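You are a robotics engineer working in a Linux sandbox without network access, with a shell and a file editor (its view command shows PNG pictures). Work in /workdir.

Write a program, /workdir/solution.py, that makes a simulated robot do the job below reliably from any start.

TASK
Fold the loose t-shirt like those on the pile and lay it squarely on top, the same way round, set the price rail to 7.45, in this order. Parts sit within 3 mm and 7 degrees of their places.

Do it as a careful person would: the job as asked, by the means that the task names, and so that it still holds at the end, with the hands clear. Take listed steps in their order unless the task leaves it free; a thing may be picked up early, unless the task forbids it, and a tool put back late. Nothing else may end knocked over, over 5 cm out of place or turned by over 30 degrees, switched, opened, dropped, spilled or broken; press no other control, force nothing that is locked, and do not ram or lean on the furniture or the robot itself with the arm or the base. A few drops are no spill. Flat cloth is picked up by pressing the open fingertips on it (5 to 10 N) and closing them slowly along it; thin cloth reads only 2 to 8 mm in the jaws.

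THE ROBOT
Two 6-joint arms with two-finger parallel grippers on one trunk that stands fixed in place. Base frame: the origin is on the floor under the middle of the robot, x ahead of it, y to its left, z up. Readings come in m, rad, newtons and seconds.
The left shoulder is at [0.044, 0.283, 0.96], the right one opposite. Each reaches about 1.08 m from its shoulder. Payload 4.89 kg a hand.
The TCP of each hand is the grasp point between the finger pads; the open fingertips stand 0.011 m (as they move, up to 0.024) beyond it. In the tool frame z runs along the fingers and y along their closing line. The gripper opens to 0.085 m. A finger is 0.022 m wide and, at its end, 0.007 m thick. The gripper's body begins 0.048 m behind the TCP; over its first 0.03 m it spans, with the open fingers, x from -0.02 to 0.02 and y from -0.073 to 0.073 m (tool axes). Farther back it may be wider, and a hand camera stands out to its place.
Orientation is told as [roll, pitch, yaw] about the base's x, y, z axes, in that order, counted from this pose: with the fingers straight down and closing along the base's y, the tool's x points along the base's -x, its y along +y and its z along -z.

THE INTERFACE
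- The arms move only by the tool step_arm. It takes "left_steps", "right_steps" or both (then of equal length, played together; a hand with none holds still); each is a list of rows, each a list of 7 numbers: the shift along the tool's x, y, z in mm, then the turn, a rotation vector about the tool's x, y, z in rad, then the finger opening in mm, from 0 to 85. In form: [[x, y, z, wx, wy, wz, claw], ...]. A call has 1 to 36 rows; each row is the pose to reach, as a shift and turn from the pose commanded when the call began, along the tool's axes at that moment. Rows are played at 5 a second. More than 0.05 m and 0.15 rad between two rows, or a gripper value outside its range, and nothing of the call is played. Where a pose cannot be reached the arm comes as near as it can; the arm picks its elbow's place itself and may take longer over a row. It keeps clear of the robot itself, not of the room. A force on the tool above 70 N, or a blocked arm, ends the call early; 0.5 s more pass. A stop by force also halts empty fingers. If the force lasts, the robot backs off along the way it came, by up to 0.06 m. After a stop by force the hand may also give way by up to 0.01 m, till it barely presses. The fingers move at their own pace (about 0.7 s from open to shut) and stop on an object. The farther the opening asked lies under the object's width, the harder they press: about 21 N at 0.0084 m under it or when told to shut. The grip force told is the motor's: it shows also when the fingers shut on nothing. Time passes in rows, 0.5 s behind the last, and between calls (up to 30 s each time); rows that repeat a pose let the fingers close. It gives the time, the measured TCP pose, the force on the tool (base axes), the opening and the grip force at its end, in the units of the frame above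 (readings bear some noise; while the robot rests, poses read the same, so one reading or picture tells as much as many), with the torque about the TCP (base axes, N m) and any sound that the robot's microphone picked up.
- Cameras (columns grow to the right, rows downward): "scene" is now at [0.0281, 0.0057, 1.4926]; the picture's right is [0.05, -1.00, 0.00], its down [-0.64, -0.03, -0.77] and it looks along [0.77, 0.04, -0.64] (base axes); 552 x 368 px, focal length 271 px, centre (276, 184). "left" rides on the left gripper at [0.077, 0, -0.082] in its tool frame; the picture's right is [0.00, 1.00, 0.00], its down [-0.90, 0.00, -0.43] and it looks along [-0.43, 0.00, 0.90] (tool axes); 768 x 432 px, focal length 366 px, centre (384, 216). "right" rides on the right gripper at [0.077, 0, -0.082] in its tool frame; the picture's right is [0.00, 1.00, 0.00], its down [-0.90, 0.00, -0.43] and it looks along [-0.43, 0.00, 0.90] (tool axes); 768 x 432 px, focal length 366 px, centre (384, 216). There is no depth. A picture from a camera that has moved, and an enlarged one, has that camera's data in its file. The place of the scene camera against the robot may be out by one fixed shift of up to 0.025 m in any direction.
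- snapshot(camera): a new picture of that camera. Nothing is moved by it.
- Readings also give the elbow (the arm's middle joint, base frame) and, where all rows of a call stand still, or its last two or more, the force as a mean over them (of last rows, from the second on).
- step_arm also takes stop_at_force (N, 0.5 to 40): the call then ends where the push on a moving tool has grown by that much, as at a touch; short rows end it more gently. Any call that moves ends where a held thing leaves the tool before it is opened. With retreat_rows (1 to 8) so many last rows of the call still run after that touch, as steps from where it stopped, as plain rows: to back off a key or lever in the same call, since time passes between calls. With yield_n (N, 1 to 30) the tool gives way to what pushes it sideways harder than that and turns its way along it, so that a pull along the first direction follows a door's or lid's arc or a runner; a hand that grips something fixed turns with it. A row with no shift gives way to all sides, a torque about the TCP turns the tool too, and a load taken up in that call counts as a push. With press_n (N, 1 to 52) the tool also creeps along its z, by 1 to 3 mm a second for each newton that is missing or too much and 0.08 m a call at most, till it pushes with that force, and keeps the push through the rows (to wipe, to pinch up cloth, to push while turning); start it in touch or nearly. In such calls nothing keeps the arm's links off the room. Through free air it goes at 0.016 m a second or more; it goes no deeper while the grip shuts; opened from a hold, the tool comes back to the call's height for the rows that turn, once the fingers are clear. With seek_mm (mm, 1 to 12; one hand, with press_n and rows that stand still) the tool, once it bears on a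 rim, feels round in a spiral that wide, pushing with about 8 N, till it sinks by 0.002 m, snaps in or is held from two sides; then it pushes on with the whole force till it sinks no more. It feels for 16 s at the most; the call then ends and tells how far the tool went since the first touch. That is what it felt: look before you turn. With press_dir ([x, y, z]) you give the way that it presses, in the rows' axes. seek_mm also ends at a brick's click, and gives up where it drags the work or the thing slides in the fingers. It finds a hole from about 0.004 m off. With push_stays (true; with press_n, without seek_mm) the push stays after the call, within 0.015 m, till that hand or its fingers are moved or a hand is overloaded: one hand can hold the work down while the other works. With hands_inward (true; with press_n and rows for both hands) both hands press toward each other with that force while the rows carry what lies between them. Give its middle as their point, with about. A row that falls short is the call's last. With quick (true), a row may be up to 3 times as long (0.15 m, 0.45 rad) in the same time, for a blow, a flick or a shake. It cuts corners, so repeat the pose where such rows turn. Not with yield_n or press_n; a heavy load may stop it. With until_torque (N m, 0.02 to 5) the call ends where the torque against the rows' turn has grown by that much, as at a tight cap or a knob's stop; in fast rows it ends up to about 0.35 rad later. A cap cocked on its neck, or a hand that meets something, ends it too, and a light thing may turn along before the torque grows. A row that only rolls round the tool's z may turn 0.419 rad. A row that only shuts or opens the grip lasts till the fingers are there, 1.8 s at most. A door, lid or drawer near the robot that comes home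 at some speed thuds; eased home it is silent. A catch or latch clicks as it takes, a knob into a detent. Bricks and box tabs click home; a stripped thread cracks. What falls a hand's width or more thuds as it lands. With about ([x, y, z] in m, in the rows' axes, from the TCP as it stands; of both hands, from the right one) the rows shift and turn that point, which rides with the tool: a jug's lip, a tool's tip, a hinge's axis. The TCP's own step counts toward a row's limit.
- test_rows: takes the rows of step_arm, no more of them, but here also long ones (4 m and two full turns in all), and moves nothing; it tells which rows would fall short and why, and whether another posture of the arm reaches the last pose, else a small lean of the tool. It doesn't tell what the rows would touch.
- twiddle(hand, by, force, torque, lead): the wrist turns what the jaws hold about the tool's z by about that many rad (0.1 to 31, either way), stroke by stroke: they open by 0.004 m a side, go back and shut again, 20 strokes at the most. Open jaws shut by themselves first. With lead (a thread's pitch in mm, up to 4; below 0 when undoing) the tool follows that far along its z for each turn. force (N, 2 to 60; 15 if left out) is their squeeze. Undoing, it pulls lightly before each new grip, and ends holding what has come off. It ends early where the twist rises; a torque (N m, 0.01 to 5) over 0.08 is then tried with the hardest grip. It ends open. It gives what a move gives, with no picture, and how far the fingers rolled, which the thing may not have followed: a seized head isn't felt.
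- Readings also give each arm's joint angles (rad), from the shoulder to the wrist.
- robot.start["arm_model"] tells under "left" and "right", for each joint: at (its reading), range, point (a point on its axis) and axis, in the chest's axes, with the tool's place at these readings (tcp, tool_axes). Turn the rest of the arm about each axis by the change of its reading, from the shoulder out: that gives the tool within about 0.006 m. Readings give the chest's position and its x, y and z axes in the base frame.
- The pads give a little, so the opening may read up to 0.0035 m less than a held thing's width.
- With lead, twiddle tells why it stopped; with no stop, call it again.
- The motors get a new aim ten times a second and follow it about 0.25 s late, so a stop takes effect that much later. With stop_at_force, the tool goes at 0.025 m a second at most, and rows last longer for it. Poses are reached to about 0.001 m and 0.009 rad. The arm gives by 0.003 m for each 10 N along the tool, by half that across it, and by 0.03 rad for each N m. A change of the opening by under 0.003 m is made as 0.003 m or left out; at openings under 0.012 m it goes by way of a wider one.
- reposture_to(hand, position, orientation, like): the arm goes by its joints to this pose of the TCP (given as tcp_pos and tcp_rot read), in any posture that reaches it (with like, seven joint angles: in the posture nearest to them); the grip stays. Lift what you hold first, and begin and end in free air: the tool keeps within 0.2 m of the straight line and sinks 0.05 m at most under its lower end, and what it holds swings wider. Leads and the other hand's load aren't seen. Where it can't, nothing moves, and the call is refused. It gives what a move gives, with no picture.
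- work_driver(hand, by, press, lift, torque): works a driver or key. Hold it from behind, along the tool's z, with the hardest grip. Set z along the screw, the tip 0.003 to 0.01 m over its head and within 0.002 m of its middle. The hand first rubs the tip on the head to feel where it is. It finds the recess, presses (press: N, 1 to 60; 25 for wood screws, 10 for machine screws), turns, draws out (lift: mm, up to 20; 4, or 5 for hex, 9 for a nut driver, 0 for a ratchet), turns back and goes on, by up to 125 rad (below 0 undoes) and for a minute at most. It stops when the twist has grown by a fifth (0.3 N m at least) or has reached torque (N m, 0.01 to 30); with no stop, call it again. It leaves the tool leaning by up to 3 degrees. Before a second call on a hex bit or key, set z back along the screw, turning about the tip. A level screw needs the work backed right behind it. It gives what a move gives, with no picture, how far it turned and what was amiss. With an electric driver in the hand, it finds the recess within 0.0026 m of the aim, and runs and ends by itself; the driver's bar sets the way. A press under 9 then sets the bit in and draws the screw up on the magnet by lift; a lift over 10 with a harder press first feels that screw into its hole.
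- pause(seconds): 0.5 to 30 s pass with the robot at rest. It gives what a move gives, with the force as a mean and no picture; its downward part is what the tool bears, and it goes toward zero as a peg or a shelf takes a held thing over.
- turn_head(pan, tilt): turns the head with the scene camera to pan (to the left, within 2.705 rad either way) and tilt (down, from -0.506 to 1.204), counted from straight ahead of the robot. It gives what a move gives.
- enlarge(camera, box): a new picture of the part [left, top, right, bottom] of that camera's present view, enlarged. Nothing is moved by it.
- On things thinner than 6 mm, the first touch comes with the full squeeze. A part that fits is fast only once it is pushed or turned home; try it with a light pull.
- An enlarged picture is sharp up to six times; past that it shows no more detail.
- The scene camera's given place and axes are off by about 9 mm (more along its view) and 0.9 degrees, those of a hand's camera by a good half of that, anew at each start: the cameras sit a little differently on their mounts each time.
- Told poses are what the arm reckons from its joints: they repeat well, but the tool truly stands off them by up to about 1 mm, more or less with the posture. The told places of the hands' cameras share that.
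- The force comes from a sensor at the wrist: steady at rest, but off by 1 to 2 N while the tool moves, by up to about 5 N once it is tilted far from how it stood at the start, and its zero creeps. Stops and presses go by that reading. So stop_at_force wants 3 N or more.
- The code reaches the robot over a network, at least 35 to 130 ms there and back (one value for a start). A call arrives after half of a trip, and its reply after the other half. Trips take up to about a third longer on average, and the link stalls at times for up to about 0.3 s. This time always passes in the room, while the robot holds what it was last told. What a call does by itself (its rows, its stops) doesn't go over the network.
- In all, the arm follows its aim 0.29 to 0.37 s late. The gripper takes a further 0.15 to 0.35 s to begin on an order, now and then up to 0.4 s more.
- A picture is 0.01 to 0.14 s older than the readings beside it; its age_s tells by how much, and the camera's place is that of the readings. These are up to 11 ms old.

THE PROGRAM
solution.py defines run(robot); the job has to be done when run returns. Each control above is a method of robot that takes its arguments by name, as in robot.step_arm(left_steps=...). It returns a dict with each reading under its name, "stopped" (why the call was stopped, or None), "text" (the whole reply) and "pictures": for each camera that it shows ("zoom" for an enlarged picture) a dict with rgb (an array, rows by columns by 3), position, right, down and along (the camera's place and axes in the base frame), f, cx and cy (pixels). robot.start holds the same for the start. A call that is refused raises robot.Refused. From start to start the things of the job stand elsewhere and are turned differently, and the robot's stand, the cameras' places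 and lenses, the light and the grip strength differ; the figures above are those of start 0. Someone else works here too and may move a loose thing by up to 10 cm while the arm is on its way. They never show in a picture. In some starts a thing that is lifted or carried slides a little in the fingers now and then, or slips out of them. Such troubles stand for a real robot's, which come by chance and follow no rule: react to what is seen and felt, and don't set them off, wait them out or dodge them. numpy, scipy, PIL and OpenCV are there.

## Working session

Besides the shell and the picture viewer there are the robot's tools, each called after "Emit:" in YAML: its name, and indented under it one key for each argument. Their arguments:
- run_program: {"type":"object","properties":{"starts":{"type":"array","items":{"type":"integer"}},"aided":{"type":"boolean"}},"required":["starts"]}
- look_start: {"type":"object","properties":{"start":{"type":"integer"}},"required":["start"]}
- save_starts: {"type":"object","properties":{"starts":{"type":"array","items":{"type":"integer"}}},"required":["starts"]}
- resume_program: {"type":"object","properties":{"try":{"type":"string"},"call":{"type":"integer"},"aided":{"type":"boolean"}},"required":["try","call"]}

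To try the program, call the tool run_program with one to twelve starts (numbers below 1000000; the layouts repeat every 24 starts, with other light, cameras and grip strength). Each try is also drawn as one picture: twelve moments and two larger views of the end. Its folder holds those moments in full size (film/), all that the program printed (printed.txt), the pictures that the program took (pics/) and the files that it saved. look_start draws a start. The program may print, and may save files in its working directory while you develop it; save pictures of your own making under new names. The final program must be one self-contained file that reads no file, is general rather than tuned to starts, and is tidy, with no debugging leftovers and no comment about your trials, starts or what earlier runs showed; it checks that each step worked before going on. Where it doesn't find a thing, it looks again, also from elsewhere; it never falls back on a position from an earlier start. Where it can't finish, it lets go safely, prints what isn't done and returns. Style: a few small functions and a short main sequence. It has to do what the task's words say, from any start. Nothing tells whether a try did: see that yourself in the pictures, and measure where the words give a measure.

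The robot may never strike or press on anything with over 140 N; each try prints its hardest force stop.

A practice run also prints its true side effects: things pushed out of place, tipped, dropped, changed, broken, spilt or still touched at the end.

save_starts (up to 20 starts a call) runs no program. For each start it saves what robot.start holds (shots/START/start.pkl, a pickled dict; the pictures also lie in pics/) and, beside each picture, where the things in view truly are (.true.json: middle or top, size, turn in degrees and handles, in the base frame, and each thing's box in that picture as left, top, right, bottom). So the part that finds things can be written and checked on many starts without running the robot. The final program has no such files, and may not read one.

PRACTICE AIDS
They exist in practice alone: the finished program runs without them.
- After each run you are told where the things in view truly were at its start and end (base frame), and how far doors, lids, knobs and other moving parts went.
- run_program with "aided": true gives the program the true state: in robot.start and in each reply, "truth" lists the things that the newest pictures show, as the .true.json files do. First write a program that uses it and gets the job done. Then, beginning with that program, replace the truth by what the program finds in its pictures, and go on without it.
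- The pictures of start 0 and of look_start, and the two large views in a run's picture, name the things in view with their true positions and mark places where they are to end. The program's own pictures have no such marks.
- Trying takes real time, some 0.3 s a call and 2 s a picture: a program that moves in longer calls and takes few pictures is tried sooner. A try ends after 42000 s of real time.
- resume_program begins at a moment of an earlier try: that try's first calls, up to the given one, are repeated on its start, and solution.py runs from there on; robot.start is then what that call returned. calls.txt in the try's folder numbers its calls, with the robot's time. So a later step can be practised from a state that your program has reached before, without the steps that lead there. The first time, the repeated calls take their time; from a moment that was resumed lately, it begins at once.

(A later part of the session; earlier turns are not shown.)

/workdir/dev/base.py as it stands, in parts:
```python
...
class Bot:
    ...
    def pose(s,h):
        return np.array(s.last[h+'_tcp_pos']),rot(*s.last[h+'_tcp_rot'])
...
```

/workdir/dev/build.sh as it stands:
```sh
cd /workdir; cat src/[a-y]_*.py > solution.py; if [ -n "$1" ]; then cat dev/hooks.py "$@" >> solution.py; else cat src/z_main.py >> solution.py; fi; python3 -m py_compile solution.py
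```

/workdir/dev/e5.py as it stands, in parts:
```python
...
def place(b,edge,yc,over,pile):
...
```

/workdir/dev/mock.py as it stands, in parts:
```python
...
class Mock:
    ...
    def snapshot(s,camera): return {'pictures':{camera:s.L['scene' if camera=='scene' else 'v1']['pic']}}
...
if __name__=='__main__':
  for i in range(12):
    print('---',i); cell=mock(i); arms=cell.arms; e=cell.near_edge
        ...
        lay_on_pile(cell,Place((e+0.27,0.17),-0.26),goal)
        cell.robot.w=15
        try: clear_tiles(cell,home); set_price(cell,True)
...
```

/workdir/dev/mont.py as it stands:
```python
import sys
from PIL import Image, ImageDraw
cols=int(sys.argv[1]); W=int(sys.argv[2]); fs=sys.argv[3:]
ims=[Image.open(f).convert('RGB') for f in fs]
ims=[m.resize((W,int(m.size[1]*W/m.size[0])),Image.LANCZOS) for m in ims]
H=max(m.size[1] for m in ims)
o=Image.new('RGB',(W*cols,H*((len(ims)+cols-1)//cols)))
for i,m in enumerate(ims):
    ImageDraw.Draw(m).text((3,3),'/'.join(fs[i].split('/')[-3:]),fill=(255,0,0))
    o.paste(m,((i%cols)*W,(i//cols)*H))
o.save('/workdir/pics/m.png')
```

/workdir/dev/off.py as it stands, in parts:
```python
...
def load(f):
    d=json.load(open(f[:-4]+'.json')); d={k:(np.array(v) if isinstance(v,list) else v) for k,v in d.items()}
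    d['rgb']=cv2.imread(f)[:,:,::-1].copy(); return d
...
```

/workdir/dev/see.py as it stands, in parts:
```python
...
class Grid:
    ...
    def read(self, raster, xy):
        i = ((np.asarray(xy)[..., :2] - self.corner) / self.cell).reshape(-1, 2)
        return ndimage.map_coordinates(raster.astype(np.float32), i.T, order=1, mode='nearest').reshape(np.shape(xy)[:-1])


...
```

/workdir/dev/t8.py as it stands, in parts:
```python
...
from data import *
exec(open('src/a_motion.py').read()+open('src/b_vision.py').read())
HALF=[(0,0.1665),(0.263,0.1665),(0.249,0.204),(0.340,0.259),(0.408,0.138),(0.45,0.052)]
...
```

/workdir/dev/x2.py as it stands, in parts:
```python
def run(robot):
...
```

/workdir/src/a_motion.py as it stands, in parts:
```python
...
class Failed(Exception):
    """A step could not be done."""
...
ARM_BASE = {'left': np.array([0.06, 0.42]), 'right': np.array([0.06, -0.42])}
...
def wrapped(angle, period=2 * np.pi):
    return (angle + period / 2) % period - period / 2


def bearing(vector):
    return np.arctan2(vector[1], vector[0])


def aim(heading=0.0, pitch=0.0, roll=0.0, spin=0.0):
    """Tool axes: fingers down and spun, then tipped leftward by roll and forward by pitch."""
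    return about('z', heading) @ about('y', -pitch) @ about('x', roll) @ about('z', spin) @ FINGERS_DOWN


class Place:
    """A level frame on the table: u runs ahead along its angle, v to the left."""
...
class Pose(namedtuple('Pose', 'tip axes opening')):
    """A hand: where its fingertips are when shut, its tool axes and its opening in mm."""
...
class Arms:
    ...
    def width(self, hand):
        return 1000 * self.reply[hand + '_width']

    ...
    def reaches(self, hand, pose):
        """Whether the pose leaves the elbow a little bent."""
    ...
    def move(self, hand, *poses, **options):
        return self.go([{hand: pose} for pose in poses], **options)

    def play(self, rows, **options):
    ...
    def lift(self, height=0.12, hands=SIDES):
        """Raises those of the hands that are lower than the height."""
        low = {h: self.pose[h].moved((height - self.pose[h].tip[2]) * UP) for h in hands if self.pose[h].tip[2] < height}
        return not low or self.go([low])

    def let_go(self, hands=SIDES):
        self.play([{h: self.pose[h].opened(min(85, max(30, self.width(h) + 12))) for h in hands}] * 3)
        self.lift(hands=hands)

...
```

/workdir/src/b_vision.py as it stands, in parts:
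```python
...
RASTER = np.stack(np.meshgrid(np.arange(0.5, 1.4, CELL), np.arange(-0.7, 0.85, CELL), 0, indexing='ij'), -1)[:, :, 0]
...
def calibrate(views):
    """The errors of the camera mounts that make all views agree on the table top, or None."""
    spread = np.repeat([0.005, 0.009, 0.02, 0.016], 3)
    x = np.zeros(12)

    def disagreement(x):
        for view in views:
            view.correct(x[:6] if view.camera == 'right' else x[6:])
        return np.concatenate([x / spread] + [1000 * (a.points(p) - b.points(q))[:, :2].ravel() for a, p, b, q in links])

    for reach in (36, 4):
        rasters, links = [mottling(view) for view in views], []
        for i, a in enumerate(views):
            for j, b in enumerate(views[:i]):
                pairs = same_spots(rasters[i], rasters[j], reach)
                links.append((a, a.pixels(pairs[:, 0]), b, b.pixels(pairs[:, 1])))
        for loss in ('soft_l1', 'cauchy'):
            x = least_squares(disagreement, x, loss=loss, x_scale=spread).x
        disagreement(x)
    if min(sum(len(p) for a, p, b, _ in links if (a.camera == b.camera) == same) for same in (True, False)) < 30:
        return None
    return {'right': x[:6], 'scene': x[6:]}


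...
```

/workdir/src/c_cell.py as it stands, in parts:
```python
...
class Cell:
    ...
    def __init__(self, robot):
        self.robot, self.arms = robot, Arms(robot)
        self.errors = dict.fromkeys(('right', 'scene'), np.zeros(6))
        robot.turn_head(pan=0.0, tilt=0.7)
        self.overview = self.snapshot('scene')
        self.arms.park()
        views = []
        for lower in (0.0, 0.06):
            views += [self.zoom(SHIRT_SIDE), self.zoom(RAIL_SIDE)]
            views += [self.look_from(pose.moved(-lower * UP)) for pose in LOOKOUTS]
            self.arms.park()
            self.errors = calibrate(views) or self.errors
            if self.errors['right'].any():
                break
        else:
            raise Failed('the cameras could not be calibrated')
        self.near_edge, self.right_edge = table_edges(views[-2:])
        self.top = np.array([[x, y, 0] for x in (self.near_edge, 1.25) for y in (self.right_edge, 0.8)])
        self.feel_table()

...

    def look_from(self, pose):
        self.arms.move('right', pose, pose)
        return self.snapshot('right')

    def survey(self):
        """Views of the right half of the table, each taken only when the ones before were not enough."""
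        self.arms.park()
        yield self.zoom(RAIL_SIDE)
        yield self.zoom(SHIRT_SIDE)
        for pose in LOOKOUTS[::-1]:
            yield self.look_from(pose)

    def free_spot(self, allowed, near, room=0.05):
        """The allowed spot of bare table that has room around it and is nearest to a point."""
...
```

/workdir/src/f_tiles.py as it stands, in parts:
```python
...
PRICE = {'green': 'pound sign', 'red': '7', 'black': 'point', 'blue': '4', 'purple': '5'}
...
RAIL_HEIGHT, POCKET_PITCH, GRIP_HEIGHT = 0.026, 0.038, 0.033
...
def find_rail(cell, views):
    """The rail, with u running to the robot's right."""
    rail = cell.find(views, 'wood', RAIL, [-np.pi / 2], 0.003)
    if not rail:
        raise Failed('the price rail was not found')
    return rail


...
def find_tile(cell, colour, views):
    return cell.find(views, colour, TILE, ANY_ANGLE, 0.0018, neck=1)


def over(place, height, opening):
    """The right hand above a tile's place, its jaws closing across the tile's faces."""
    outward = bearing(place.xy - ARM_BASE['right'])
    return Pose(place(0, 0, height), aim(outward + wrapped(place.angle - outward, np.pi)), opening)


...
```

```bash
cd /workdir; cat > dev/ed.py <<'E'
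def sub(f,a,b):
    f='/workdir/'+f; s=open(f).read(); assert a in s,(f,a); open(f,'w').write(s.replace(a,b))
def between(f,a,b,new):
    f='/workdir/'+f; s=open(f).read(); i=s.index(a); j=s.index(b,i) if b else len(s); open(f,'w').write(s[:i]+new+s[j:])
E
python3 - <<'E'
import sys; sys.path.insert(0,'dev')
from ed import *
sub('src/c_cell.py',"""    def look_from(self, pose):
        self.arms.move('right', pose, pose)
        return self.snapshot('right')""","""    def look_from(self, pose, hand='right'):
        self.arms.move(hand, pose, pose)
        return self.snapshot(hand)""")
sub('src/c_cell.py',"dict.fromkeys(('right', 'scene'), np.zeros(6))","dict.fromkeys(('left', 'right', 'scene'), np.zeros(6))")
sub('src/c_cell.py',"self.errors = calibrate(views) or self.errors","self.errors.update(calibrate(views))")
sub('src/b_vision.py',"agree on the table top, or None.","agree on the table top, if they can be told.")
sub('src/b_vision.py',"< 30:\n        return None","< 30:\n        return {}")
between('src/f_tiles.py',"def over(",None,'''def over(hand, place, height, opening):
    """A hand above a tile's place, its jaws closing across the tile's faces."""
    outward = bearing(place.xy - ARM_BASE[hand])
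    return Pose(place(0, 0, height), aim(outward + wrapped(place.angle - outward, np.pi)), opening)


def pick_tile(cell, hand, colour, tile):
    """Homes in on the tile with the hand camera, takes it by its faces and lifts it."""
    arms = cell.arms
    for _ in range(5):
        tile = tile or find_tile(cell, colour, cell.survey())
        if not tile:
            break
        seen = find_tile(cell, colour, [cell.look_from(over(hand, tile, 0.11, 60), hand)])
        print('  ', colour, tile.xy, seen and (seen.xy, np.degrees(seen.angle).round()))
        if not seen or np.linalg.norm(seen.xy - tile.xy) > 0.015:
            tile = seen
            continue
        tile = seen if cell.errors[hand].any() else Place(tile.xy, seen.angle)
        arms.move(hand, over(hand, tile, 0.062, 30))
        if arms.move(hand, over(hand, tile, GRIP_HEIGHT, 30), step=0.005, stop_at_force=5):
            arms.move(hand, *[over(hand, tile, GRIP_HEIGHT, opening) for opening in (20, 6, 6, 6)])
            arms.lift(0.11, [hand])
            if holds_tile(arms, hand):
                return
        arms.let_go([hand])
        tile = None
    raise Failed(f'the {PRICE[colour]} tile could not be picked up')


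def holds_tile(arms, hand):
    return 10 < arms.width(hand) < 18


def set_down(arms, hand, place, floor):
    """Lowers the held tile until it stands on something; gives the height of its foot."""
    arms.move(hand, over(hand, place, 0.11, 6), over(hand, place, GRIP_HEIGHT + floor + 0.008, 6))
    arms.move(hand, over(hand, place, GRIP_HEIGHT - 0.006, 6), step=0.003, stop_at_force=4)
    return arms.pose[hand].tip[2] - GRIP_HEIGHT


def clear_tiles(cell, pile):
    """Stands the tiles that are in the way of the shirt or the pile aside."""
    def out_of_the_way(x, y):
        return (y < -0.06) & ((x < min(pile.xy[0], 0.95) - 0.18) | (y < pile.xy[1] - 0.16))

    for colour in PRICE:
        tile = find_tile(cell, colour, cell.survey())
        if tile and not out_of_the_way(*tile.xy):
            hand = 'right' if cell.arms.reaches('right', over('right', tile, 0.11, 0)) else 'left'
            within_reach = np.linalg.norm(RASTER[..., :2] - ARM_BASE[hand], axis=-1) < 0.88
            spot = cell.free_spot(within_reach & out_of_the_way(RASTER[..., 0] + 0.01, RASTER[..., 1] + 0.01), tile.xy, 0.04)
            pick_tile(cell, hand, colour, tile)
            print('   parked', spot, set_down(cell.arms, hand, Place(spot, 0), 0))
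            cell.arms.let_go([hand])


def seat_tile(cell, rail, u):
    """Looks at the rail from close by and stands the held tile in the pocket at u."""
    arms = cell.arms
    rail = find_rail(cell, [cell.look_from(Pose(rail(0, 0.035, 0.13), aim(rail.angle + np.pi / 2), 6))])
    foot = set_down(arms, 'right', Place(rail(u), rail.angle), RAIL_HEIGHT)
    print('   rail', rail.xy, np.degrees(rail.angle).round(1), 'foot %.4f' % foot, arms.reply['right_contact_force'])
    if foot > RAIL_HEIGHT - 0.006:
        arms.play([{'right': arms.pose['right']}] * 3, press_n=8, seek_mm=4)
        print('   sought', arms.pose['right'].tip[2] - GRIP_HEIGHT, arms.reply['text'][:200])
    arms.let_go(['right'])
    return rail


def set_price(cell, rightward):
    rail = find_rail(cell, cell.survey())
    for pocket, colour in enumerate(PRICE if rightward else reversed(PRICE)):
        pick_tile(cell, 'right', colour, None)
        rail = seat_tile(cell, rail, (pocket - 2) * POCKET_PITCH)


''')
E
sed -i "s/cell.robot.w=15/cell.robot.w=15; cell.errors['left']=np.zeros(6)/; s/for i in range(12):/for i in [10]:/" dev/mock.py; python3 dev/mock.py 2>&1 | tail -5; bash dev/build.sh dev/x2.py
```

```text
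     unreachable right [0.852 0.121 0.071]
     unreachable right [0.849 0.102 0.111]
   rail [ 0.763 -0.166] -89.9 foot -0.0060 [0. 0. 0.]
   purple [ 0.746 -0.012] (array([ 0.746, -0.012]), np.float64(90.0))
   rail [ 0.763 -0.166] -89.9 foot -0.0060 [0. 0. 0.]
```

Emit:
run_program:
  starts: [0,2,4,17,18,10]

```text
start 0: the program ran to its end; ended at 401 s after 199 calls; force stops 0; side effects: none; picture: runs/019_start0/film.png
truly, at the start (base frame, m): yellow t-shirt middle [0.864, 0.236, 0.742], its own corners (two of the hem, then the upper outer ends) [[0.639, 0.061, 0.742], [0.627, 0.394, 0.742], [0.97, 0.492, 0.743], [0.988, -0.012, 0.743]], the middle of its top edge [1.067, 0.243, 0.742], 100% lying open; price rail middle [0.727, -0.258, 0.753], turned -89.0 degrees; green pound tile middle [0.725, -0.429, 0.766], turned 48.0 degrees; red seven tile middle [0.65, -0.094, 0.766], turned -138.0 degrees; black point tile middle [0.646, -0.343, 0.766], turned -120.0 degrees; blue four tile middle [0.689, 0.025, 0.766], turned 173.0 degrees; purple five tile middle [0.644, -0.275, 0.766], turned 133.0 degrees
truly, at the end (base frame, m): yellow t-shirt middle [0.95, -0.206, 0.795], its own corners (two of the hem, then the upper outer ends) [[1.012, -0.119, 0.789], [1.037, -0.219, 0.789], [0.996, -0.184, 0.794], [1.0, -0.201, 0.802]], the middle of its top edge [1.057, -0.163, 0.78], 31% lying open; price rail middle [0.719, -0.254, 0.753], turned -90.0 degrees; green pound tile middle [0.718, -0.178, 0.779], turned 89.0 degrees; red seven tile middle [0.718, -0.216, 0.779], turned -91.0 degrees; black point tile middle [0.718, -0.254, 0.779], turned -90.0 degrees; blue four tile middle [0.718, -0.292, 0.779], turned -89.0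 degrees; purple five tile middle [0.718, -0.33, 0.779], turned -90.0 degrees; blue seed tube middle [0.736, -0.85, 0.769], turned -90.0 degrees; soil tamper middle [0.803, -0.85, 0.775], turned -90.0 degrees

   widths 4.0 4.8
  NOT ARRIVED t=153 None {} left want [0.461 0.236 0.09 ] got [0.469 0.236 0.106] right want [0.461 0.103 0.09 ] got [0.462 0.101 0.085]
   widths 4.0 4.4
packet misfit 7.1 [0.737 0.169] -0.2 t 165.4
packet misfit 5.2 [0.785 0.216] 167.7 t 184.4
   goal [ 0.945 -0.128] 21.509231909363926
pile [ 0.946 -0.126] 20.30224816837629 t 197.7
   crease 0.11399213690886859 0.10334780658424504 -0.0029262536774828443 length 0.26039235629105506 width 0.20096654269411043
   widths 5.3 7.7
   widths 3.5 5.3
pile [ 0.951 -0.128] 20.677342995950177 t 235.4
   push -95.2150488624267 0.06801662605882355 -0.015340561142737009 0.105 35.0
pile [ 0.95  -0.199] 18.951013579338287 t 250.3
   green [ 0.724 -0.428] (array([ 0.725, -0.429]), np.float64(49.0))
   rail [ 0.726 -0.258] -89.3 foot 0.0202 [-0.8, 0.3, 0.3]
   sought 0.005360105749709049 t: 288.6
left_tcp_pos: [0.5696, 0.678, 1.0219]
left_tcp_rot: [0.0, 0.0, -0.002]
left_contact_force: [-0.2, -0.1, 0.0]
left_mean force: [-0.17, -0.16, 0.01]
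left_wrist_torque: [0.02, 0.0, 0.0]
left_wid
   red [ 0.649 -0.093] (array([ 0.649, -0.094]), np.float64(42.0))
   rail [ 0.719 -0.26 ] -89.9 foot 0.0213 [-0.8, -0.5, 0.9]
  NOT ARRIVED t=318 stopped in row 3 (right hand): it sank and bears again, or is held from two sides; the commanded pose is now the measured one {'press_n': 8, 'seek_mm': 4} right want [ 0.718 -0.221  0.054] got [ 0.719 -0.221  0.043]
   sought 0.00955995300001558 t: 318.5
left_tcp_pos: [0.5698, 0.6782, 1.0218]
left_tcp_rot: [0.0, 0.0, -0.002]
left_contact_force: [-0.4, -0.1, 0.2]
left_mean force: [-0.33, -0.1, 0.32]
left_wrist_torque: [0.01, -0.02, -0.01]
left
   black [ 0.649 -0.343] (array([ 0.645, -0.343]), np.float64(61.0))
   rail [ 0.719 -0.258] -89.8 foot 0.0131 [0.0, 0.9, 1.3]
   blue [ 0.748 -0.071] (array([ 0.748, -0.072]), np.float64(-0.0))
   rail [ 0.718 -0.258] -89.7 foot 0.0249 [-0.6, -0.4, 1.4]
  NOT ARRIVED t=371 stopped in row 3 (right hand): it sank and bears again, or is held from two sides; the commanded pose is now the measured one {'press_n': 8, 'seek_mm': 4} right want [ 0.718 -0.296  0.058] got [ 0.718 -0.295  0.046]
   sought 0.012560528747664584 t: 371.2
left_tcp_pos: [0.5699, 0.6784, 1.0215]
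left_tcp_rot: [0.0, 0.0, -0.002]
left_contact_force: [-0.3, 0.1, 0.4]
left_mean force: [-0.13, -0.04, 0.48]
left_wrist_torque: [0.0, -0.02, 0.0]
left_wi
   purple [ 0.644 -0.275] (array([ 0.643, -0.275]), np.float64(-47.0))
   rail [ 0.718 -0.254] -90.1 foot 0.0123 [-0.8, -0.1, 2.0]

start 2: the program ran to its end; ended at 493 s after 235 calls; force stops 0; side effects: none; picture: runs/019_start2/film.png
truly, at the start (base frame, m): yellow t-shirt middle [0.891, 0.198, 0.742], its own corners (two of the hem, then the upper outer ends) [[0.657, 0.035, 0.742], [0.662, 0.368, 0.742], [1.01, 0.448, 0.743], [1.002, -0.057, 0.743]], the middle of its top edge [1.094, 0.194, 0.742], 100% lying open; price rail middle [0.715, -0.324, 0.753], turned -97.0 degrees; green pound tile middle [0.675, -0.054, 0.766], turned -147.0 degrees; red seven tile middle [0.695, -0.152, 0.766], turned 82.0 degrees; black point tile middle [0.653, -0.463, 0.766], turned 44.0 degrees; blue four tile middle [0.631, -0.044, 0.766], turned 72.0 degrees; purple five tile middle [0.649, -0.337, 0.766], turned -95.0 degrees
truly, at the end (base frame, m): yellow t-shirt middle [0.998, -0.233, 0.794], its own corners (two of the hem, then the upper outer ends) [[1.088, -0.146, 0.783], [1.067, -0.296, 0.785], [1.04, -0.21, 0.788], [1.055, -0.24, 0.791]], the middle of its top edge [1.119, -0.222, 0.776], 32% lying open; price rail middle [0.714, -0.321, 0.753], turned -97.0 degrees; green pound tile middle [0.725, -0.245, 0.779], turned -97.0 degrees; red seven tile middle [0.72, -0.284, 0.779], turned 83.0 degrees; black point tile middle [0.715, -0.321, 0.779], turned 82.0 degrees; blue four tile middle [0.71, -0.358, 0.779], turned 84.0 degrees; purple five tile middle [0.705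, -0.396, 0.779], turned -97.0 degrees; blue seed tube middle [0.736, -0.9, 0.769], turned -90.0 degrees
-0.15   0.   ] -0.00025995300010969724
open misfit 0.8 [0.661 0.201] -0.9 t 120.2
   widths 3.1 3.1
   widths 3.1 3.1
half misfit 5.5 [0.665 0.198] -0.2 t 141.6
   goal [0.656 0.087] 11.246365427215144
half misfit 2.9 [0.654 0.1  ] 8.3 t 155.9
   widths 3.6 3.1
   widths 3.6 3.1
strip misfit 5.1 [0.657 0.102] 7.5 t 177.6
strip misfit 3.3 [0.57  0.161] -1.5 t 192.7
   widths 3.9 3.9
  NOT ARRIVED t=206 None {} left want [0.463 0.227 0.09 ] got [0.47  0.225 0.104] right want [0.463 0.094 0.09 ] got [0.463 0.093 0.085]
   widths 3.6 3.6
packet misfit 6.4 [0.747 0.162] -3.9 t 219.7
packet misfit 5.8 [0.783 0.214] 162.5 t 237.2
   goal [ 0.953 -0.068] 3.620588278171716
pile [ 0.951 -0.055] 3.481488260174975 t 251.9
   crease 0.11841963039479539 0.11314861933378818 -0.004172737274712415 length 0.2586581528557129 width 0.20228870055155423
   widths 4.8 5.6
   widths 3.9 5.3
pile [ 0.955 -0.056] 2.78023976966942 t 288.9
   push -72.19651531605399 0.09 0.007904059962818484 0.103 26.0
pile [ 0.978 -0.145] 3.9768992156045893 t 304.4
   push -68.73205331833077 0.08386546682653664 0.010076060763891214 0.103 16.0
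pile [ 1.004 -0.228] 2.9124750243282906 t 320.0
   green [ 0.65  -0.102] (array([ 0.65 , -0.102]), np.float64(0.0))
   rail [ 0.715 -0.324] -96.7 foot 0.0192 [0.2, 0.4, -0.3]
   red [ 0.697 -0.151] (array([ 0.695, -0.152]), np.float64(82.0))
   rail [ 0.715 -0.323] -96.6 foot 0.0128 [-0.4, 0.5, 0.7]
   black [ 0.653 -0.462] (array([ 0.653, -0.462]), np.float64(44.0))
   rail [ 0.715 -0.323] -96.7 foot 0.0218 [-0.8, 0.2, 1.1]
   sought 0.011640540495119783 t: 427.6
left_tcp_pos: [0.571, 0.6809, 1.0221]
left_tcp_rot: [0.002, 0.006, -0.004]
left_contact_force: [0.0, 0.6, 0.8]
left_mean force: [0.18, 0.24, 0.9]
left_wrist_torque: [-0.11, 0.03, -0.04]
left_
   blue [ 0.632 -0.149] (array([ 0.631, -0.149]), np.float64(0.0))
   rail [ 0.715 -0.322] -97.2 foot 0.0229 [0.0, 0.4, 1.9]
  NOT ARRIVED t=459 stopped in row 3 (right hand): it sank and bears again, or is held from two sides; the commanded pose is now the measured one {'press_n': 8, 'seek_mm': 4} right want [ 0.711 -0.36   0.056] got [ 0.709 -0.363  0.043]
   sought 0.010241950448496434 t: 459.0
left_tcp_pos: [0.571, 0.6809, 1.0221]
left_tcp_rot: [0.002, 0.006, -0.004]
left_contact_force: [0.8, -0.2, 0.2]
left_mean force: [0.51, -0.27, 0.48]
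left_wrist_torque: [0.02, 0.13, -0.01]
lef
   purple [ 0.65  -0.338] (array([ 0.649, -0.337]), np.float64(85.0))
   rail [ 0.714 -0.321] -97.2 foot 0.0120 [-0.3, 0.2, 1.4]

start 4: the program ran to its end; ended at 400 s after 198 calls; force stops 0; side effects: none; picture: runs/019_start4/film.png
truly, at the start (base frame, m): yellow t-shirt middle [0.87, 0.229, 0.742], its own corners (two of the hem, then the upper outer ends) [[0.641, 0.059, 0.742], [0.636, 0.392, 0.742], [0.981, 0.483, 0.743], [0.989, -0.021, 0.743]], the middle of its top edge [1.073, 0.232, 0.742], 100% lying open; price rail middle [0.699, -0.239, 0.753], turned -87.0 degrees; green pound tile middle [0.636, -0.165, 0.766], turned 38.0 degrees; red seven tile middle [0.625, -0.298, 0.766], turned -43.0 degrees; black point tile middle [0.667, -0.406, 0.766], turned -137.0 degrees; blue four tile middle [0.664, -0.105, 0.766], turned 39.0 degrees; purple five tile middle [0.619, -0.372, 0.766], turned 88.0 degrees
truly, at the end (base frame, m): yellow t-shirt middle [0.892, -0.217, 0.795], its own corners (two of the hem, then the upper outer ends) [[0.99, -0.162, 0.789], [0.951, -0.283, 0.786], [0.943, -0.205, 0.786], [0.946, -0.228, 0.796]], the middle of its top edge [1.01, -0.232, 0.782], 32% lying open; price rail middle [0.699, -0.236, 0.753], turned -87.0 degrees; green pound tile middle [0.695, -0.16, 0.779], turned 93.0 degrees; red seven tile middle [0.697, -0.198, 0.779], turned 93.0 degrees; black point tile middle [0.699, -0.236, 0.779], turned -87.0 degrees; blue four tile middle [0.7, -0.274, 0.779], turned 94.0 degrees; purple five tile middle [0.703, -0.313, 0.779], turned 93.0 degrees; blue seed tube middle [0.736, -0.85, 0.769], turned -90.0 degrees; soil tamper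 middle [0.803, -0.85, 0.775], turned -90.0 degrees
pile [ 0.915 -0.208] -6.92409893527709 t 36.3
label 0.10156536
open misfit 0.9 [0.64  0.225] 1.0 t 50.9
   widths 3.2 3.6
   widths 3.2 3.6
half misfit 4.8 [0.641 0.224] 1.4 t 72.2
   goal [0.664 0.103] 14.055095721274016
half misfit 3.7 [0.663 0.111] 12.6 t 87.3
   widths 4.4 2.7
   widths 4.0 2.7
strip misfit 4.8 [0.663 0.103] 11.7 t 110.6
strip misfit 3.2 [0.562 0.166] -0.4 t 124.1
strip misfit 4.1 [0.568 0.17 ] -1.0 t 136.6
   widths 4.0 4.4
  NOT ARRIVED t=149 None {} left want [0.463 0.236 0.09 ] got [0.471 0.237 0.106] right want [0.463 0.103 0.09 ] got [0.463 0.103 0.085]
   widths 4.0 4.4
packet misfit 5.5 [0.735 0.172] 1.8 t 162.0
packet misfit 4.6 [0.794 0.216] 169.1 t 180.6
   goal [ 0.915 -0.134] -1.462049467638545
pile [ 0.916 -0.135] -1.043036641331944 t 193.5
   crease 0.11578470346709244 0.09943630224095588 -0.003020053655645019 length 0.26497521144970426 width 0.2034867044057011
   widths 7.2 6.0
   widths 4.8 5.2
pile [ 0.922 -0.136] -0.8905385536152653 t 233.9
   push -95.50548718609025 0.07292241259857511 0.009242085380368094 0.103 29.999999999999996
pile [ 0.9   -0.209] -10.723255774213932 t 248.5
   green [ 0.637 -0.165] (array([ 0.635, -0.164]), np.float64(38.0))
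   rail [ 0.699 -0.238] -87.1 foot 0.0186 [-0.3, -0.3, -0.8]
   red [ 0.627 -0.299] (array([ 0.624, -0.298]), np.float64(138.0))
   rail [ 0.698 -0.238] -86.7 foot 0.0132 [-0.4, -0.3, 0.4]
   black [ 0.666 -0.406] (array([ 0.666, -0.406]), np.float64(44.0))
   rail [ 0.698 -0.238] -86.7 foot 0.0233 [0.3, -0.1, 0.0]
   sought 0.012569823750602033 t: 339.1
left_tcp_pos: [0.5703, 0.6797, 1.0172]
left_tcp_rot: [-0.002, 0.003, -0.002]
left_contact_force: [0.5, 0.1, 0.4]
left_mean force: [0.54, -0.03, 0.42]
left_wrist_torque: [-0.02, 0.06, 0.02]
le
   blue [ 0.664 -0.105] (array([ 0.663, -0.105]), np.float64(39.0))
   rail [ 0.698 -0.237] -87.0 foot 0.0207 [0.0, -0.6, -0.4]
  NOT ARRIVED t=368 stopped in row 3 (right hand): it sank and bears again, or is held from two sides; the commanded pose is now the measured one {'press_n': 8, 'seek_mm': 4} right want [ 0.7   -0.276  0.054] got [ 0.701 -0.276  0.042]
   sought 0.008869859000516983 t: 367.7
left_tcp_pos: [0.5704, 0.6798, 1.0172]
left_tcp_rot: [-0.002, 0.003, -0.002]
left_contact_force: [0.7, 0.1, 0.3]
left_mean force: [0.42, 0.01, 0.42]
left_wrist_torque: [-0.01, 0.09, 0.02]
lef
   purple [ 0.618 -0.372] (array([ 0.619, -0.372]), np.float64(88.0))
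   rail [ 0.698 -0.236] -87.0 foot 0.0124 [0.1, -0.2, 0.5]

start 17: the program crashed; ended at 403 s after 215 calls; force stops 0; side effects: none; picture: runs/019_start17/film.png
truly, at the start (base frame, m): yellow t-shirt middle [0.869, 0.252, 0.742], its own corners (two of the hem, then the upper outer ends) [[0.616, 0.121, 0.742], [0.664, 0.45, 0.742], [1.019, 0.485, 0.743], [0.946, -0.015, 0.743]], the middle of its top edge [1.07, 0.222, 0.742], 100% lying open; price rail middle [0.717, -0.225, 0.753], turned -93.0 degrees; green pound tile middle [0.708, -0.506, 0.766], turned 179.0 degrees; red seven tile middle [0.749, -0.053, 0.766], turned 44.0 degrees; black point tile middle [0.639, -0.333, 0.766], turned 4.0 degrees; blue four tile middle [0.806, -0.326, 0.766], turned -120.0 degrees; purple five tile middle [0.779, -0.258, 0.766], turned -75.0 degrees
truly, at the end (base frame, m): yellow t-shirt middle [0.787, 0.219, 0.752], its own corners (two of the hem, then the upper outer ends) [[0.685, 0.254, 0.744], [0.697, 0.179, 0.749], [0.76, 0.278, 0.749], [0.758, 0.201, 0.747]], the middle of its top edge [0.676, 0.24, 0.742], 28% lying open; price rail middle [0.717, -0.225, 0.753], turned -93.0 degrees; green pound tile middle [0.721, -0.15, 0.779], turned -93.0 degrees; red seven tile middle [0.719, -0.187, 0.779], turned 87.0 degrees; black point tile middle [0.717, -0.225, 0.779], turned 87.0 degrees; blue four tile middle [0.804, -0.398, 0.766], turned 180.0 degrees; purple five tile middle [0.754, -0.38, 0.766], turned 0.0 degrees
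f misfit 6.4 [0.634 0.211] -1.2 t 157.3
   goal [0.657 0.089] 11.506948183366708
half misfit 4.9 [0.656 0.091] 11.1 t 172.9
   widths 4.0 2.7
   widths 3.6 2.7
strip misfit 5.1 [0.657 0.091] 12.1 t 193.4
strip misfit 3.4 [0.565 0.168] -1.1 t 206.2
   widths 4.4 6.0
  NOT ARRIVED t=220 None {} left want [0.463 0.234 0.09 ] got [0.47  0.235 0.105] right want [0.463 0.101 0.09 ] got [0.464 0.1   0.087]
   widths 4.4 3.6
packet misfit 8.0 [0.754 0.166] 0.6 t 232.7
packet misfit 5.5 [0.791 0.223] 177.0 t 251.2
   goal [ 0.954 -0.068] 3.9252164217738628
  NOT ARRIVED t=264 stopped in row 3 (right hand): the held thing left the tool; the commanded pose is now the measured one {} right want [ 0.959 -0.051  0.12 ] got [ 0.957 -0.049  0.097]
pile [ 0.956 -0.061] 4.305013130199837 t 268.3
   crease 0.1174327198649388 0.11164384808499224 -0.0027117489935471056 length 0.2618073846848711 width 0.19290056493436053
  NOT ARRIVED t=274 None {} left want [0.903 0.269 0.088] got [0.886 0.293 0.097] right want [0.892 0.161 0.088] got [0.87  0.112 0.099]
  NOT ARRIVED t=276 None {} left want [0.903 0.269 0.006] got [0.892 0.285 0.067] right want [0.892 0.161 0.006] got [0.871 0.117 0.088]
pile [ 0.949 -0.06 ] 4.9598190025024245 t 284.6
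   push -64.37203698401437 0.09 0.0030475658770667976 0.107 14.999999999999998
pile [ 0.993 -0.14 ] 8.362689851206511 t 299.3
   push -67.31779675822304 0.09 0.007270947233868228 0.103 18.0
pile [ 1.029 -0.224] 9.27819896828471 t 313.7
   green [ 0.708 -0.508] (array([ 0.708, -0.505]), np.float64(178.0))
   rail [ 0.717 -0.224] -93.0 foot 0.0127 [1.2, -0.2, 1.2]
   red [ 0.701 -0.081] (array([ 0.7 , -0.08]), np.float64(-1.0))
   rail [ 0.717 -0.224] -93.0 foot 0.0133 [1.1, -0.3, 0.9]
   black [ 0.639 -0.333] (array([ 0.64 , -0.332]), np.float64(4.0))
   rail [ 0.717 -0.224] -93.0 foot 0.0138 [1.1, -0.5, 0.5]
Traceback (most recent call last):
  File "solution.py", line 849, in run
    set_price(cell,rightward)
    ~~~~~~~~~^^^^^^^^^^^^^^^^
  File "solution.py", line 802, in set_price
    pick_tile(cell, 'right', colour, None)
    ~~~~~~~~~^^^^^^^^^^^^^^^^^^^^^^^^^^^^^
  File "solution.py", line 756, in pick_tile
    raise Failed(f'the {PRICE[colour]} tile could not be picked up')
<run_path>.Failed: the 4 tile could not be picked up

start 18: the program crashed; ended at 492 s after 222 calls; force stops 0; side effects: none; picture: runs/019_start18/film.png
truly, at the start (base frame, m): yellow t-shirt middle [0.877, 0.276, 0.742], its own corners (two of the hem, then the upper outer ends) [[0.632, 0.13, 0.742], [0.661, 0.462, 0.742], [1.013, 0.518, 0.743], [0.97, 0.015, 0.743]], the middle of its top edge [1.079, 0.259, 0.742], 100% lying open; price rail middle [0.688, -0.239, 0.753], turned -82.0 degrees; green pound tile middle [0.615, -0.188, 0.766], turned 96.0 degrees; red seven tile middle [0.658, 0.014, 0.766], turned 24.0 degrees; black point tile middle [0.62, -0.302, 0.766], turned -112.0 degrees; blue four tile middle [0.731, -0.015, 0.766], turned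 -138.0 degrees; purple five tile middle [0.768, -0.471, 0.766], turned 59.0 degrees; folded yellow t-shirt middle [0.969, -0.275, 0.771], turned -121.0 degrees; folded yellow t-shirt middle [0.967, -0.267, 0.75], turned -124.0 degrees
truly, at the end (base frame, m): yellow t-shirt middle [0.771, 0.216, 0.751], its own corners (two of the hem, then the upper outer ends) [[0.675, 0.242, 0.743], [0.733, 0.153, 0.781], [0.72, 0.078, 0.752], [0.74, 0.21, 0.75]], the middle of its top edge [0.655, 0.241, 0.742], 35% lying open; price rail middle [0.683, -0.24, 0.753], turned -82.0 degrees; green pound tile middle [0.673, -0.164, 0.779], turned 98.0 degrees; red seven tile middle [0.678, -0.202, 0.779], turned -82.0 degrees; black point tile middle [0.683, -0.239, 0.779], turned -82.0 degrees; blue four tile middle [0.758, -0.134, 0.747], turned -180.0 degrees; purple five tile middle [0.768, -0.471, 0.766], turned 59.0 degrees
86 None {} left want [0.865 0.264 0.006] got [0.864 0.264 0.045] right want [0.864 0.155 0.006] got [0.855 0.139 0.06 ]
  NOT ARRIVED t=289 None {} left want [0.864 0.264 0.12 ] got [0.864 0.264 0.12 ] right want [0.855 0.139 0.12 ] got [0.853 0.139 0.089]
  NOT ARRIVED t=294 None {} left want [0.57 0.68 0.26] got [0.569 0.679 0.261] right want [ 0.57 -0.58  0.26] got [ 0.565 -0.581  0.246]
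pile [ 0.948 -0.06 ] 4.689611002524443 t 295.7
   push -84.15287229486763 0.09 0.025 0.10099999999999999 54.0
pile [ 0.944 -0.146] -4.120731008518696 t 311.4
   push -78.35078166218437 0.09 0.025 0.09899999999999999 20.0
pile [ 0.948 -0.232] -12.298020302272578 t 325.8
   push -60.98807610134497 0.0446485397725717 0.025 0.109 0.0
pile [ 0.961 -0.271] -14.846885912566833 t 338.8
   green [ 0.616 -0.187] (array([ 0.615, -0.187]), np.float64(97.0))
   rail [ 0.687 -0.238] -81.7 foot 0.0274 [-0.1, 0.3, -1.3]
   sought 0.01679996474994408 t: 378.9
left_tcp_pos: [0.5689, 0.6789, 1.0253]
left_tcp_rot: [0.002, 0.004, 0.0]
left_contact_force: [-0.1, -0.3, 0.4]
left_mean force: [-0.04, -0.27, 0.38]
left_wrist_torque: [0.05, 0.01, -0.02]
lef
   red [ 0.64 -0.1 ] (array([ 0.64 , -0.101]), np.float64(117.0))
   rail [ 0.686 -0.238] -81.9 foot 0.0227 [0.4, 0.5, -1.1]
   sought 0.01249981200025066 t: 424.5
left_tcp_pos: [0.5689, 0.679, 1.0252]
left_tcp_rot: [0.002, 0.004, 0.0]
left_contact_force: [-0.5, 0.0, 0.5]
left_mean force: [-0.09, -0.02, 0.39]
left_wrist_torque: [0.0, -0.04, -0.01]
left_
   black [ 0.624 -0.301] (array([ 0.62 , -0.302]), np.float64(70.0))
   rail [ 0.685 -0.239] -82.4 foot 0.0204 [0.0, 0.7, -0.7]
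   sought 0.009899906000125386 t: 468.6
left_tcp_pos: [0.5689, 0.6788, 1.0253]
left_tcp_rot: [0.002, 0.004, 0.0]
left_contact_force: [0.0, 0.6, 1.1]
left_mean force: [0.02, 0.38, 1.02]
left_wrist_torque: [-0.08, 0.01, -0.01]
left_w
Traceback (most recent call last):
  File "solution.py", line 849, in run
    set_price(cell,rightward)
    ~~~~~~~~~^^^^^^^^^^^^^^^^
  File "solution.py", line 802, in set_price
    pick_tile(cell, 'right', colour, None)
    ~~~~~~~~~^^^^^^^^^^^^^^^^^^^^^^^^^^^^^
  File "solution.py", line 756, in pick_tile
    raise Failed(f'the {PRICE[colour]} tile could not be picked up')
<run_path>.Failed: the 4 tile could not be picked up

start 10: the program crashed; ended at 471 s after 241 calls; force stops 0; side effects: none; picture: runs/019_start10/film.png
truly, at the start (base frame, m): yellow t-shirt middle [0.923, 0.347, 0.742], its own corners (two of the hem, then the upper outer ends) [[0.668, 0.219, 0.742], [0.72, 0.548, 0.742], [1.076, 0.578, 0.743], [0.996, 0.08, 0.742]], the middle of its top edge [1.123, 0.315, 0.742], 100% lying open; price rail middle [0.763, -0.166, 0.753], turned -90.0 degrees; green pound tile middle [0.702, -0.129, 0.766], turned 102.0 degrees; red seven tile middle [0.713, 0.069, 0.766], turned 101.0 degrees; black point tile middle [0.792, 0.026, 0.766], turned -130.0 degrees; blue four tile middle [0.853, 0.122, 0.766], turned 116.0 degrees; purple five tile middle [0.745, -0.013, 0.766], turned -91.0 degrees
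truly, at the end (base frame, m): yellow t-shirt middle [0.836, 0.214, 0.751], its own corners (two of the hem, then the upper outer ends) [[0.751, 0.27, 0.746], [0.731, 0.197, 0.75], [0.819, 0.272, 0.749], [0.799, 0.191, 0.748]], the middle of its top edge [0.722, 0.246, 0.742], 29% lying open; price rail middle [0.763, -0.168, 0.753], turned -90.0 degrees; green pound tile middle [0.763, -0.091, 0.779], turned 90.0 degrees; red seven tile middle [0.763, -0.13, 0.779], turned 91.0 degrees; black point tile middle [0.697, -0.184, 0.766], turned -179.0 degrees; blue four tile middle [0.682, -0.156, 0.766], turned -180.0 degrees; purple five tile middle [0.683, -0.232, 0.766], turned 180.0 degrees; folded yellow t-shirt middle [0.964, -0.146, 0.771], turned -69.0 degrees; folded yellow t-shirt middle [0.961, -0.142, 0.75], turned -71.0 degrees
0.235] 6.197400027551632
open misfit 1.7 [0.693 0.251] 4.2 t 163.9
   widths 3.9 3.7
   widths 3.7 3.7
half misfit 3.0 [0.693 0.25 ] 3.9 t 185.4
   goal [0.724 0.12 ] 17.31382255086895
half misfit 2.7 [0.724 0.125] 17.1 t 199.5
   widths 4.4 3.7
   widths 3.7 3.7
strip misfit 4.0 [0.723 0.126] 15.3 t 223.2
strip misfit 2.2 [0.612 0.168] 1.6 t 236.8
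strip misfit 2.0 [0.613 0.168] 1.6 t 249.8
   widths 4.4 7.1000000000000005
   widths 3.9 5.5
packet misfit 5.9 [0.801 0.166] 4.8 t 276.7
packet misfit 5.1 [0.837 0.216] 172.2 t 294.3
   goal [ 0.952 -0.113] 19.643075093699245
pile [ 0.953 -0.114] 19.300630546722477 t 308.1
   crease 0.12203573730649461 0.10428631267283511 -0.0028477813208534555 length 0.274315454488143 width 0.2022602178232914
  NOT ARRIVED t=315 None {} left want [0.956 0.253 0.088] got [0.936 0.275 0.095] right want [0.926 0.148 0.088] got [0.895 0.087 0.1  ]
  NOT ARRIVED t=317 None {} left want [0.956 0.253 0.006] got [0.943 0.268 0.065] right want [0.926 0.148 0.006] got [0.896 0.092 0.092]
pile [ 0.947 -0.112] 19.784061503130452 t 325.9
   push -78.3123344018691 0.03085007581066198 -0.006396848642536757 0.10099999999999999 17.0
pile [ 0.955 -0.142] 19.999691674470924 t 338.9
   green [ 0.706 -0.129] (array([ 0.702, -0.128]), np.float64(102.0))
   rail [ 0.764 -0.166] -89.7 foot 0.0142 [0.0, 0.0, 0.1]
   red [ 0.699 -0.073] (array([ 0.697, -0.073]), np.float64(-2.0))
   rail [ 0.763 -0.167] -89.6 foot 0.0230 [0.1, 0.4, 0.0]
   sought 0.012241374732930216 t: 402.9
left_tcp_pos: [0.5707, 0.6805, 1.0246]
left_tcp_rot: [0.001, 0.0, -0.007]
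left_contact_force: [1.3, -0.2, 0.3]
left_mean force: [0.85, 0.02, 0.08]
left_wrist_torque: [0.02, 0.18, 0.0]
left_wi
   black [ 0.698 -0.185] None
   black [ 0.698 -0.184] None
   black [ 0.698 -0.184] None
   black [ 0.698 -0.184] None
   black [ 0.697 -0.184] None
Traceback (most recent call last):
  File "solution.py", line 849, in run
    set_price(cell,rightward)
    ~~~~~~~~~^^^^^^^^^^^^^^^^
  File "solution.py", line 802, in set_price
    pick_tile(cell, 'right', colour, None)
    ~~~~~~~~~^^^^^^^^^^^^^^^^^^^^^^^^^^^^^
  File "solution.py", line 756, in pick_tile
    raise Failed(f'the {PRICE[colour]} tile could not be picked up')
<run_path>.Failed: the point tile could not be picked up
```

```bash
cd /workdir; cat > dev/zsel.py <<'E'
# zsel.py COLS WIDTH maxspan run-dirs: montage of the close zooms (large focal length) of each run
import sys,glob,json,subprocess
fs=[]
for d in sys.argv[4:]:
    g=[f for f in sorted(glob.glob(d+'/pics/*zoom*.png')) if json.load(open(f[:-4]+'.json'))['f']>552/float(sys.argv[3])]
    fs+=g
subprocess.run(['python3','/workdir/dev/mont.py',sys.argv[1],sys.argv[2]]+fs)
E
python3 dev/zsel.py 4 480 0.45 runs/019_start{0,2,4}
```

```text
(no output)
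```

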